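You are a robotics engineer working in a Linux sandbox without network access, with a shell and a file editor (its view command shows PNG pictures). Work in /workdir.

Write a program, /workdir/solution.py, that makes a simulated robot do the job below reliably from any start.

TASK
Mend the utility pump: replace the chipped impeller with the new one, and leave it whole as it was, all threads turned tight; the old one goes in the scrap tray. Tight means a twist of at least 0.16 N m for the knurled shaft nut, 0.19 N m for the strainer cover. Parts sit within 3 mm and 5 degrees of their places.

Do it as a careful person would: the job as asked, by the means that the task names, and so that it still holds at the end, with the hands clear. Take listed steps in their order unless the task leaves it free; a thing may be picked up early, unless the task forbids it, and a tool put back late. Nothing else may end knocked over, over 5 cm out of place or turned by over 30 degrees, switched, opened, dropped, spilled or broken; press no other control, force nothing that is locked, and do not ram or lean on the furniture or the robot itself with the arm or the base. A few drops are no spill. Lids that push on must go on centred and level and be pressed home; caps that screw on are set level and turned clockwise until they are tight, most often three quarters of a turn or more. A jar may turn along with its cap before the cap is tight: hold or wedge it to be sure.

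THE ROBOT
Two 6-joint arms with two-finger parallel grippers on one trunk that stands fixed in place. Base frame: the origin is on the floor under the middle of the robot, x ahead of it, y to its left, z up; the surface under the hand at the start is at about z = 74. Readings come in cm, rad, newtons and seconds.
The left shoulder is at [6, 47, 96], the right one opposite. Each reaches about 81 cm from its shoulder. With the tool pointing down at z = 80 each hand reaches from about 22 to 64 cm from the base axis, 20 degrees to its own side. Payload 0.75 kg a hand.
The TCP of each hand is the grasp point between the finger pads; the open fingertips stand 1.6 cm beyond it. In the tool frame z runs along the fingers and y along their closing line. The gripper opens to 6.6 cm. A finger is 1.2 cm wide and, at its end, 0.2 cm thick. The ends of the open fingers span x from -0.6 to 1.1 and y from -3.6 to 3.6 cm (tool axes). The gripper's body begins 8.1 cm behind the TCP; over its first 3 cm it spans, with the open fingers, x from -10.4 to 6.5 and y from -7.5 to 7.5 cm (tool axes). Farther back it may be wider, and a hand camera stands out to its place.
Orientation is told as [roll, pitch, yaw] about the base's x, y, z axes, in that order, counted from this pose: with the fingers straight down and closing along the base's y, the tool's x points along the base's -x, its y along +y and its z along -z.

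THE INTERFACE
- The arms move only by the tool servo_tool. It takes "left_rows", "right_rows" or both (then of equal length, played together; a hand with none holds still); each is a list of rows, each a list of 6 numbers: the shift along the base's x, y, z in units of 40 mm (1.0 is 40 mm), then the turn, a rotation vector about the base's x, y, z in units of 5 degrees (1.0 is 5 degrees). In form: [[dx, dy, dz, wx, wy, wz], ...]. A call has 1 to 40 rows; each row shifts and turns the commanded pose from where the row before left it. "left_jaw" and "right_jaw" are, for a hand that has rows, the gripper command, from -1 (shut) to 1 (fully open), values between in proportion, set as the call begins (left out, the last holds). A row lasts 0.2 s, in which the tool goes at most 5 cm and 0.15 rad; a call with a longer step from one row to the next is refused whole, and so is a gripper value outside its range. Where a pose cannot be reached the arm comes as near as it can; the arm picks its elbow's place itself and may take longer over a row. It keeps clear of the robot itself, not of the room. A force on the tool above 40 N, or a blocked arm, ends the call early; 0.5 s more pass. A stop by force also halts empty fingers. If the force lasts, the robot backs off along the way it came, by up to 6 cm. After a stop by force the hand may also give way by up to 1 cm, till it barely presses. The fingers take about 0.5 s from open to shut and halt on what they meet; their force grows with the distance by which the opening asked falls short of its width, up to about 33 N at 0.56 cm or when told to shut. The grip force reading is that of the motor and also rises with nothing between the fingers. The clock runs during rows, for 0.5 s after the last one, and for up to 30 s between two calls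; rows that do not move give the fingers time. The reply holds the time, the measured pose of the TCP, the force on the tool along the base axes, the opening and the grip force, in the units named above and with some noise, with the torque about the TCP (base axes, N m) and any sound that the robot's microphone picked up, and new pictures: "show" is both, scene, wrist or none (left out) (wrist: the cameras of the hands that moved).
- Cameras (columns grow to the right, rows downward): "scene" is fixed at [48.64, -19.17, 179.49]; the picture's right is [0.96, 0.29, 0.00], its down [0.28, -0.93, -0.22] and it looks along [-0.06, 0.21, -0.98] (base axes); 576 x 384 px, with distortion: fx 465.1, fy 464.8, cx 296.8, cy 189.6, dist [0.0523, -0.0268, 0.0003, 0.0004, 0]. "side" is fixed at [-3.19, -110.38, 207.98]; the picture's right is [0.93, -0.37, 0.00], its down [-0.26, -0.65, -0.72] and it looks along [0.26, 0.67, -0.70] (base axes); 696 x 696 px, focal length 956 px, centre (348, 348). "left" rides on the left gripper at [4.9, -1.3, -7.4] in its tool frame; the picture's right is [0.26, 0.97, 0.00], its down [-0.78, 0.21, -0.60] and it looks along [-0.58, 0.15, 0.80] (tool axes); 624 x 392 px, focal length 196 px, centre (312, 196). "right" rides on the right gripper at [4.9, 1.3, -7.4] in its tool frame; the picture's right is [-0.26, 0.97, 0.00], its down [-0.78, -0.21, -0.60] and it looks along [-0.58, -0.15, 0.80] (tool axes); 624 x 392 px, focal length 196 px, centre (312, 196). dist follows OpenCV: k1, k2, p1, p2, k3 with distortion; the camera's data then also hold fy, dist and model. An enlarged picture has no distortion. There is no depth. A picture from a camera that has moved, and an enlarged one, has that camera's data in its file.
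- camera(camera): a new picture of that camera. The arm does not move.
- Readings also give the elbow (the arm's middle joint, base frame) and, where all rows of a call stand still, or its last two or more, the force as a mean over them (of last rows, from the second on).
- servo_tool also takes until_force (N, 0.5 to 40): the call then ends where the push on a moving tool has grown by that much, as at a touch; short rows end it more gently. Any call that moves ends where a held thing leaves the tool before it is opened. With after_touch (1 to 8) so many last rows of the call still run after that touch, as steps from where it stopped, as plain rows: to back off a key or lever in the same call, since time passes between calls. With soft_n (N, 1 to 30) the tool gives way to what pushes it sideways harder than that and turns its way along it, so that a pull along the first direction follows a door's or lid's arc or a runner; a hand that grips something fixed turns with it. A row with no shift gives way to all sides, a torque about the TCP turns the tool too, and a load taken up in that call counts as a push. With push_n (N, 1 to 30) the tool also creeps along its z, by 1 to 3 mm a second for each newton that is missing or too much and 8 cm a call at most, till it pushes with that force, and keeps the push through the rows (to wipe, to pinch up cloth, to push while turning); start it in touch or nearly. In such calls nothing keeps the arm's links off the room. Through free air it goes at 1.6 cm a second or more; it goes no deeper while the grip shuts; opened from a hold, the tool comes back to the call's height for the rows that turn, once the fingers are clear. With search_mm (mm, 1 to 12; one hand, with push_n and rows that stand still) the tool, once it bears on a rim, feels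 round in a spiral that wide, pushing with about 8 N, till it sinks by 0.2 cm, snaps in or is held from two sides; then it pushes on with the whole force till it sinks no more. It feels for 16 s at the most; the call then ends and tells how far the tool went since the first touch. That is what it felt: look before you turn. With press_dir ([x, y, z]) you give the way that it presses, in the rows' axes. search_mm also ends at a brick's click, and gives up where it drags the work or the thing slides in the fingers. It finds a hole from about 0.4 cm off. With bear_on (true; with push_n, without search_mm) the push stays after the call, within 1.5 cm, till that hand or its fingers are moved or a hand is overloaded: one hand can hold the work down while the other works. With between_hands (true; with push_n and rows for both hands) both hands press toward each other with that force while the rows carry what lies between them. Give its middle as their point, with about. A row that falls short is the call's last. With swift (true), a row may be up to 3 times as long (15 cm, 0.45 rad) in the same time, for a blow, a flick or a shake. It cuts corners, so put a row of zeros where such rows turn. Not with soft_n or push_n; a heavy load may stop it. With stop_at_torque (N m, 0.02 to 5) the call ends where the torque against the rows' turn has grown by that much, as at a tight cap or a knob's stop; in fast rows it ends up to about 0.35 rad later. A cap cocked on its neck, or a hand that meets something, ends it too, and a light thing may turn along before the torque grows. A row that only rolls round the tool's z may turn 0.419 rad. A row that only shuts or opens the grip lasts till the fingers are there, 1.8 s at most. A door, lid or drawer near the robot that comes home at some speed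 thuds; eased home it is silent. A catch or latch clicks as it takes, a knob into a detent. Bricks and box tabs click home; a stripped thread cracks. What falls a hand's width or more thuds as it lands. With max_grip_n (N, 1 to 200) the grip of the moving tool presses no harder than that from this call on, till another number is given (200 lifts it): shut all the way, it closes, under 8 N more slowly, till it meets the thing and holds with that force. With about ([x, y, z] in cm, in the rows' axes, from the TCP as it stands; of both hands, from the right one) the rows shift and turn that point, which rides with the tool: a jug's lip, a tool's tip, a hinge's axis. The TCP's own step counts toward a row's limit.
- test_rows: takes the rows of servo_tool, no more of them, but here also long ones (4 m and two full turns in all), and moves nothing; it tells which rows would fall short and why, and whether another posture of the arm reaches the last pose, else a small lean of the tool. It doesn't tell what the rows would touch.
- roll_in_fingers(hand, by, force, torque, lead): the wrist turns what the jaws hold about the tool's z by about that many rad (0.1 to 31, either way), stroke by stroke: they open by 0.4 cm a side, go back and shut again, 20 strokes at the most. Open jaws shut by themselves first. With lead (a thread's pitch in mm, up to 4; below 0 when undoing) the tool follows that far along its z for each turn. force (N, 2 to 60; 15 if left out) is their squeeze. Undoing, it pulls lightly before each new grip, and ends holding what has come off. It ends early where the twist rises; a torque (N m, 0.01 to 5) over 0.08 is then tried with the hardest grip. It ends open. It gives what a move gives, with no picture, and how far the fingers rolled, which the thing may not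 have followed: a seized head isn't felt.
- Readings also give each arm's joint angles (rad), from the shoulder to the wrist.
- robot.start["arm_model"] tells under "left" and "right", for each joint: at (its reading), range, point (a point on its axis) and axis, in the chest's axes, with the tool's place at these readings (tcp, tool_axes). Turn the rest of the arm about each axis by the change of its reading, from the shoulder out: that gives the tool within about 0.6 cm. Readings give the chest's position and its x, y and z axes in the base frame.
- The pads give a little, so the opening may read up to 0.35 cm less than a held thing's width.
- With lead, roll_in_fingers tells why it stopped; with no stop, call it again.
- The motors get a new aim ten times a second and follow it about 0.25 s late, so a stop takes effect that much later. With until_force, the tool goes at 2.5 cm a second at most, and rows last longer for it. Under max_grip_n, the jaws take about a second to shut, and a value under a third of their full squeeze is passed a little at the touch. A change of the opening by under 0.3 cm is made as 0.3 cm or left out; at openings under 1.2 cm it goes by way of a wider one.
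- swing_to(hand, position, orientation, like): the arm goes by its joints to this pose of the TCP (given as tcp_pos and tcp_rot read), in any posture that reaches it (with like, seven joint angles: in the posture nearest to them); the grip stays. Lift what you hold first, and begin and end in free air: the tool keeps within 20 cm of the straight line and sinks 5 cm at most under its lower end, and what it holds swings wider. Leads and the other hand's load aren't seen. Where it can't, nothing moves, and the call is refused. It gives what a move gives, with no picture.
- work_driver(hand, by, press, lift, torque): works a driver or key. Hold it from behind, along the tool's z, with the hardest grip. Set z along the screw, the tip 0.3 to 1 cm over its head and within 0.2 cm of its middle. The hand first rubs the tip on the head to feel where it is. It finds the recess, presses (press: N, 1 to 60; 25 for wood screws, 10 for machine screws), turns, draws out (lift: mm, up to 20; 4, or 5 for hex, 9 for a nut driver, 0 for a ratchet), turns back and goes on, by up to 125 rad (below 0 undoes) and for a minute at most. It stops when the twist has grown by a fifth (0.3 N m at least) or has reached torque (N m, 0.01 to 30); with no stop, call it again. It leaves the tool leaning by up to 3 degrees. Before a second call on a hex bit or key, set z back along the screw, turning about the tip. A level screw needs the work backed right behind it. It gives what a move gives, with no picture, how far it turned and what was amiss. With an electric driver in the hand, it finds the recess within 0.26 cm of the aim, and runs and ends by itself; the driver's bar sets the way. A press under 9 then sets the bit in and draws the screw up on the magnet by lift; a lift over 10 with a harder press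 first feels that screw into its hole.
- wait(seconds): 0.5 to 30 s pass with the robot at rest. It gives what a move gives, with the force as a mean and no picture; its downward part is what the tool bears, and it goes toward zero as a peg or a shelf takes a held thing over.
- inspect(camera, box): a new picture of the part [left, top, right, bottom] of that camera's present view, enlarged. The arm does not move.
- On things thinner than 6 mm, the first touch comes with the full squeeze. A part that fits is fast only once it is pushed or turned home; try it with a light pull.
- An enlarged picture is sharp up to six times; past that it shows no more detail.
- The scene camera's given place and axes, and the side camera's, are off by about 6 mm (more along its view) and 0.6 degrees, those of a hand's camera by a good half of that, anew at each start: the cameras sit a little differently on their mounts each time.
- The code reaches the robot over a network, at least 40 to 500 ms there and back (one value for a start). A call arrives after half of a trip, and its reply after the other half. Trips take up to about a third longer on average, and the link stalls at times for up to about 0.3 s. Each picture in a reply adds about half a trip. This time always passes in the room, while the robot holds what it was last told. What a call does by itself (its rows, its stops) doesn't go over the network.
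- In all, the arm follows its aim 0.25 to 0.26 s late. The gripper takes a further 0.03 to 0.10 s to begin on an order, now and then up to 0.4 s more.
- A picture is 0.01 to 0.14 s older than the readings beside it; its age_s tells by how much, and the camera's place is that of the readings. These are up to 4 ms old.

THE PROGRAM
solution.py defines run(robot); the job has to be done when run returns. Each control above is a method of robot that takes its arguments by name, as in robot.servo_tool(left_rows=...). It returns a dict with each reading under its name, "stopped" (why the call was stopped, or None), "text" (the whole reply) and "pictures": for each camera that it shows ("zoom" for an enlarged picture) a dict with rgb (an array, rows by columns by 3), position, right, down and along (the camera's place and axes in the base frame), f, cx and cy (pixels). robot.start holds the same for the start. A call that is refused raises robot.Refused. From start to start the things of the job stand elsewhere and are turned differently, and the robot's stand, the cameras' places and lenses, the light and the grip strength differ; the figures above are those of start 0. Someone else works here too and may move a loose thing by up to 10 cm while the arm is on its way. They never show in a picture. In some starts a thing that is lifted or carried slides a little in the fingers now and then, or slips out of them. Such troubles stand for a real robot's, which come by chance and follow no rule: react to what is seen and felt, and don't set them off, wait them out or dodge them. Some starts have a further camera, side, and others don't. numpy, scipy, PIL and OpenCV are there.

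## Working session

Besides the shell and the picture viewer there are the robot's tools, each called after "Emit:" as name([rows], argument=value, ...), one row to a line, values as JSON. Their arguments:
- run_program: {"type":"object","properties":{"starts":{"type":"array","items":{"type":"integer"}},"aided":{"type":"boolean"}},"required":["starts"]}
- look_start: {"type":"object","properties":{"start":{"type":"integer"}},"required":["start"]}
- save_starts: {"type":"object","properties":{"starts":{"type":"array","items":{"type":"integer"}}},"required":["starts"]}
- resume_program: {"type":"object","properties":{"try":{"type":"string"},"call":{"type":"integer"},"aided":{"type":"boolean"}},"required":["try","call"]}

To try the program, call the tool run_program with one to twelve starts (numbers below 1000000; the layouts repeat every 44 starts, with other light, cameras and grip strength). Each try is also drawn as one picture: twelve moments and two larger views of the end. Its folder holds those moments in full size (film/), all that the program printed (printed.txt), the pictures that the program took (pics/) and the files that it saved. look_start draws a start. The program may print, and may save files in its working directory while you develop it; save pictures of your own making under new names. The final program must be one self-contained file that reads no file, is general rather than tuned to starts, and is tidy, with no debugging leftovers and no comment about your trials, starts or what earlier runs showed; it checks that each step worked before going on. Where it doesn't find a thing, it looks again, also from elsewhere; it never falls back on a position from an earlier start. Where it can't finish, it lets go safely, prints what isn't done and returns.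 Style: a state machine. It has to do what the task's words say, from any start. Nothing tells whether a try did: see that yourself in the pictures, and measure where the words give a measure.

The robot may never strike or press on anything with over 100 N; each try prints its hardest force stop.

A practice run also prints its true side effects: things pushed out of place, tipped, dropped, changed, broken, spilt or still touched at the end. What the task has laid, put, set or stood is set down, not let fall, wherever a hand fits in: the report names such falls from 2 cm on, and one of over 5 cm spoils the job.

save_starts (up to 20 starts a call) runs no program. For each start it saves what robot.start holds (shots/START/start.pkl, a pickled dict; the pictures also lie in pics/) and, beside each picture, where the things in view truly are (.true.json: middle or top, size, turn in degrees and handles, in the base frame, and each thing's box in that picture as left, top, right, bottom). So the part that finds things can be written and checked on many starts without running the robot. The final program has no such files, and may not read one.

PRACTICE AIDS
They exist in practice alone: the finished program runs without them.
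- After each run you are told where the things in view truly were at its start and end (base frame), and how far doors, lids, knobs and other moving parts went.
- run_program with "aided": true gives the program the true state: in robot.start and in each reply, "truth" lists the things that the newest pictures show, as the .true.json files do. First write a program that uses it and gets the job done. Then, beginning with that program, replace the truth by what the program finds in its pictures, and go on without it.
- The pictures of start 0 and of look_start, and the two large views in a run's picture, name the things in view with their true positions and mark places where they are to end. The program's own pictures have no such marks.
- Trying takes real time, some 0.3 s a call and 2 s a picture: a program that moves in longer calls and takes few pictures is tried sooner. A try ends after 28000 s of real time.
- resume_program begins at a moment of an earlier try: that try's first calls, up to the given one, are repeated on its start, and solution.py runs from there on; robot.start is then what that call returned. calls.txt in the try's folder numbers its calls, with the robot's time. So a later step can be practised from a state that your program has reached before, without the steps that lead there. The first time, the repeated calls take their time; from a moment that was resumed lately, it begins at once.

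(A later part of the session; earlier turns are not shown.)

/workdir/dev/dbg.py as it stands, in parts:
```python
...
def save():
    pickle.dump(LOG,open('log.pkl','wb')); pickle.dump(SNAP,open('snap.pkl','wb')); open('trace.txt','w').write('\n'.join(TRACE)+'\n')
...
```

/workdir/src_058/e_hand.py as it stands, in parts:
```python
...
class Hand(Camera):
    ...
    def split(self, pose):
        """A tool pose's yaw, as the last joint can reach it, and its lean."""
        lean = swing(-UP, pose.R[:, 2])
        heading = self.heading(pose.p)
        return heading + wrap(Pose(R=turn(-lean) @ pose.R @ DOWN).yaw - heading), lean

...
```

View /tmp/nut_059.png

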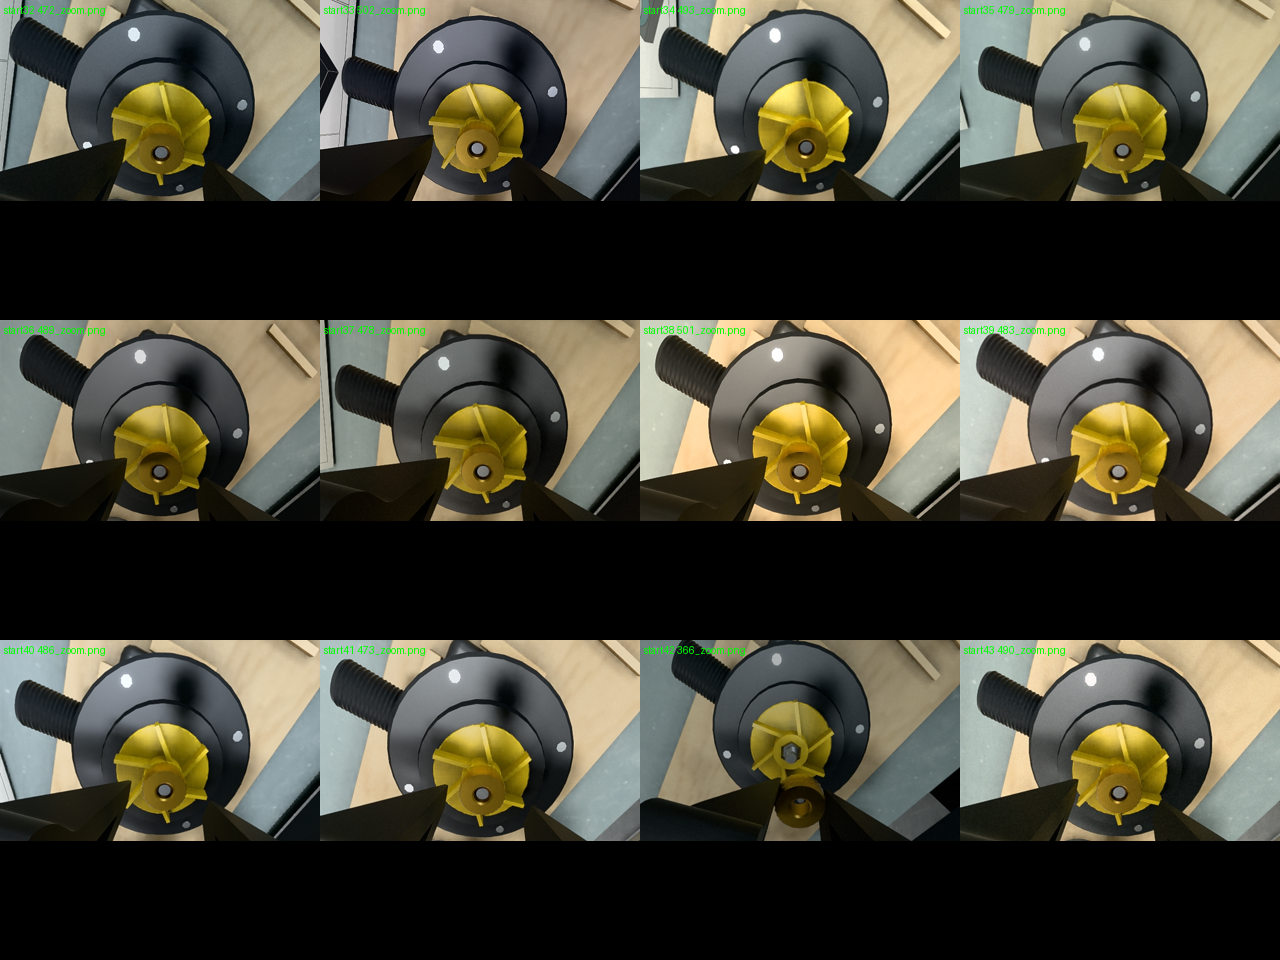

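View /tmp/ends.png

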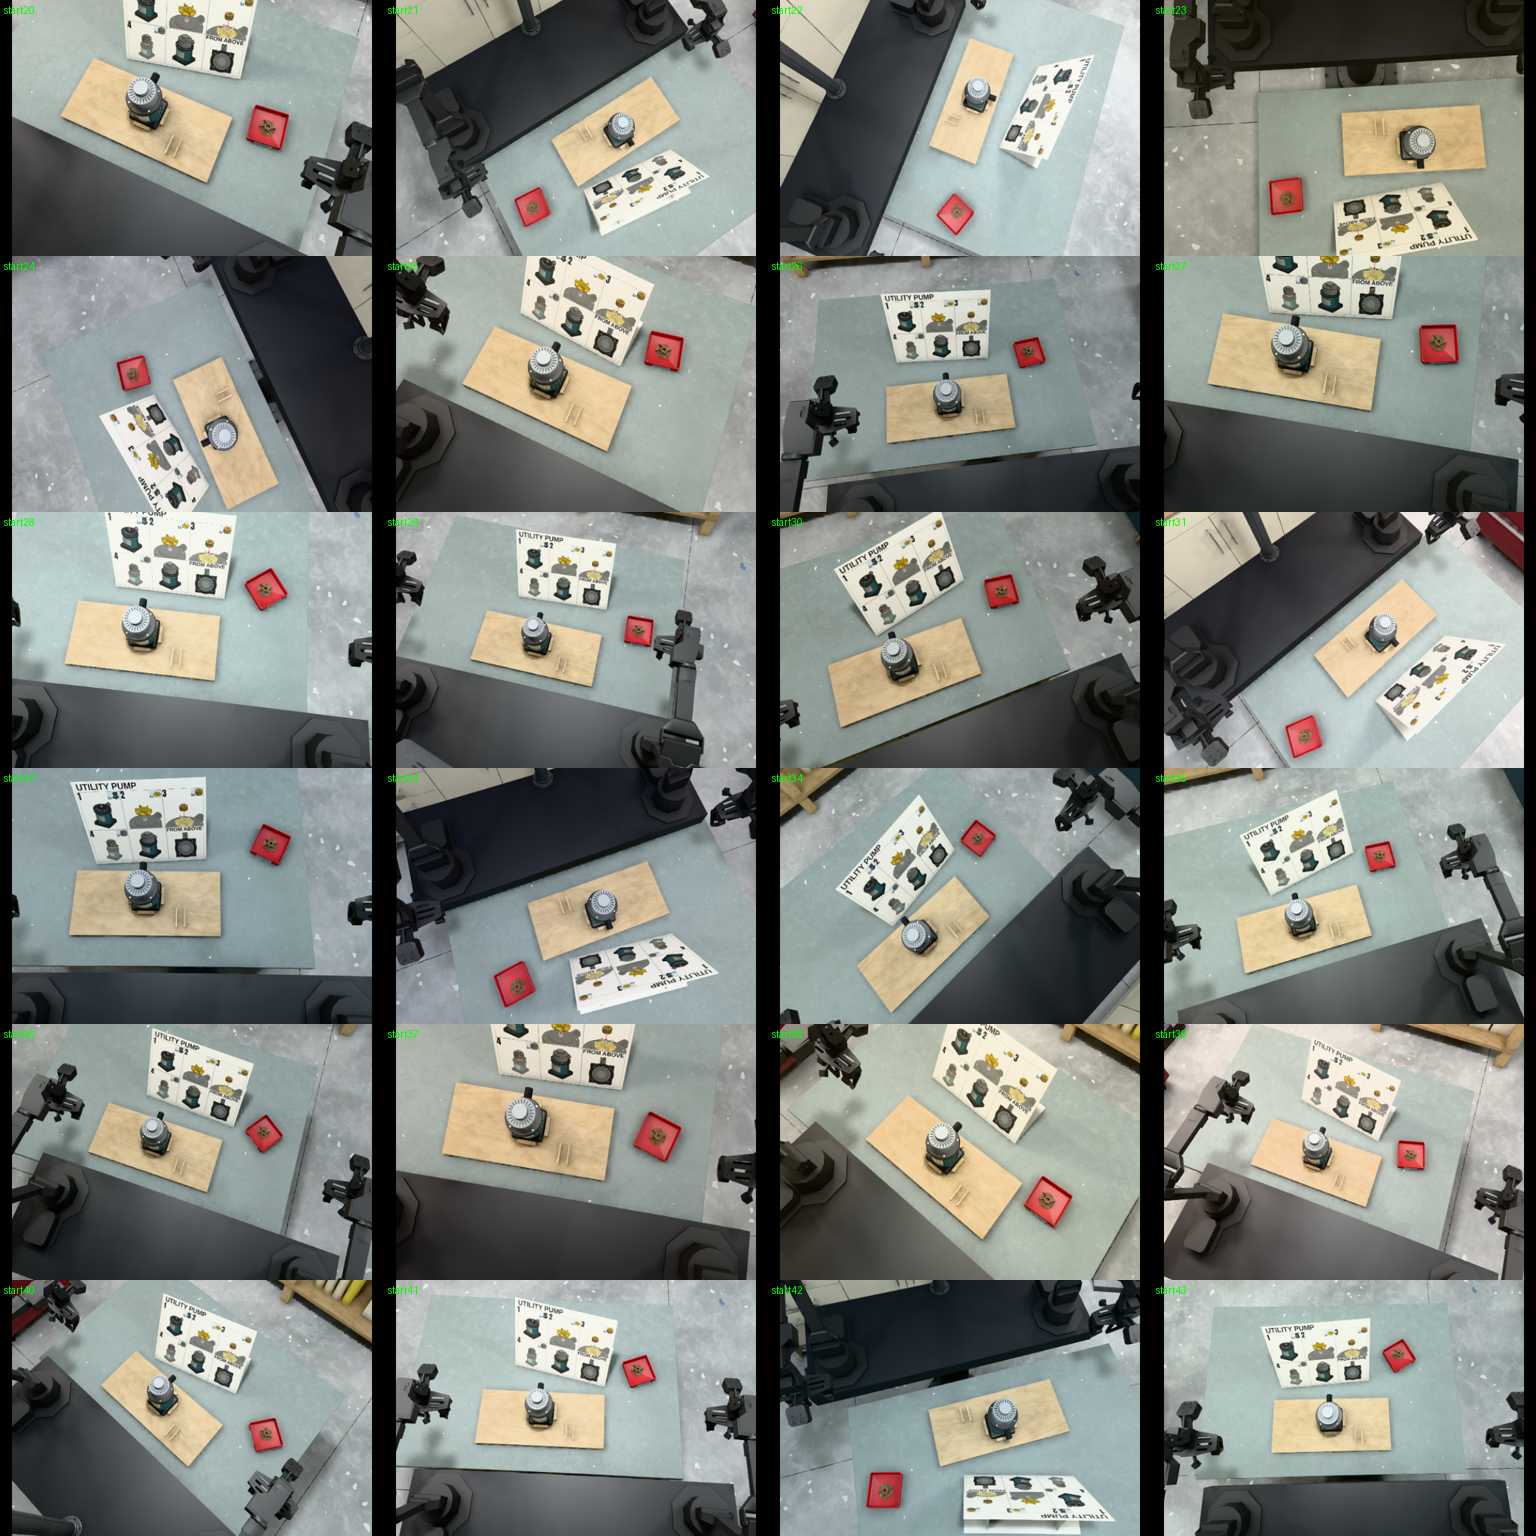

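```bash
cd /workdir; python3 - <<'EOF'
import glob,os
from PIL import Image, ImageDraw
zs=sorted(glob.glob('runs/059_start42/pics/*_zoom.png'), key=lambda s:int(os.path.basename(s).split('_')[0]))
zs=[z for z in zs if 410<=int(os.path.basename(z).split('_')[0])<=490]
zs=zs[::max(1,len(zs)//16)][:20]
M=Image.new('RGB',(320*4,200*((len(zs)+3)//4)))
for i,f in enumerate(zs):
    im=Image.open(f).convert('RGB'); im.thumbnail((320,200))
    ImageDraw.Draw(im).text((4,4),os.path.basename(f),fill=(0,255,0))
    M.paste(im,(320*(i%4),200*(i//4)))
M.save('/tmp/s42.png')
EOF
```

```text
(no output)
```

View /tmp/s42.png

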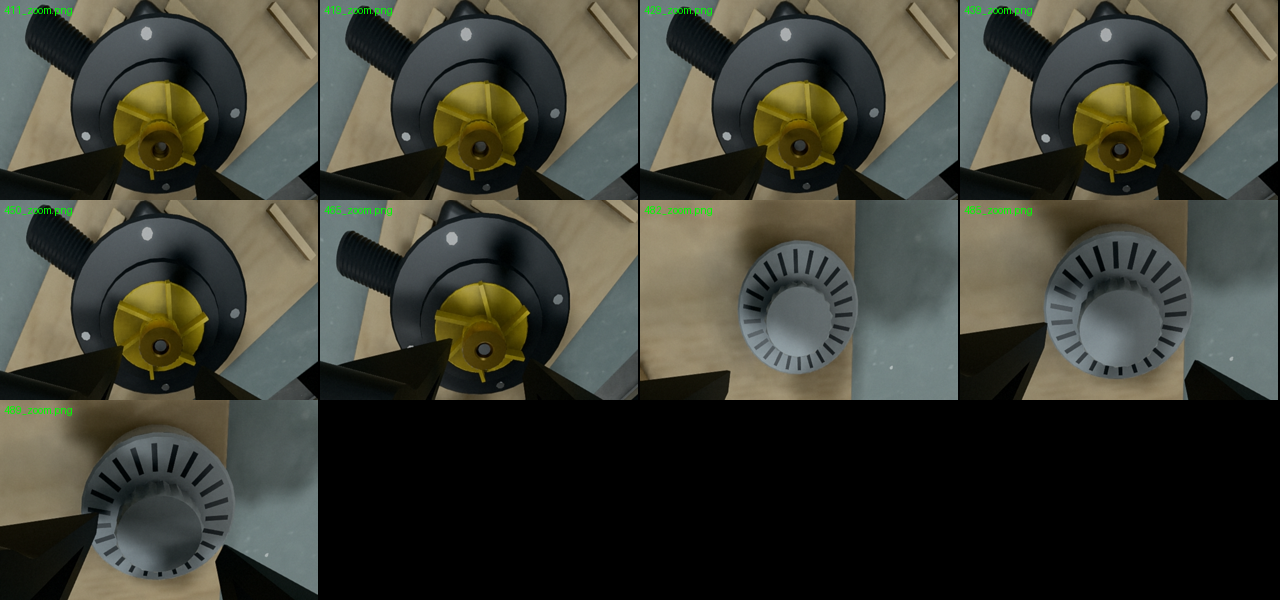

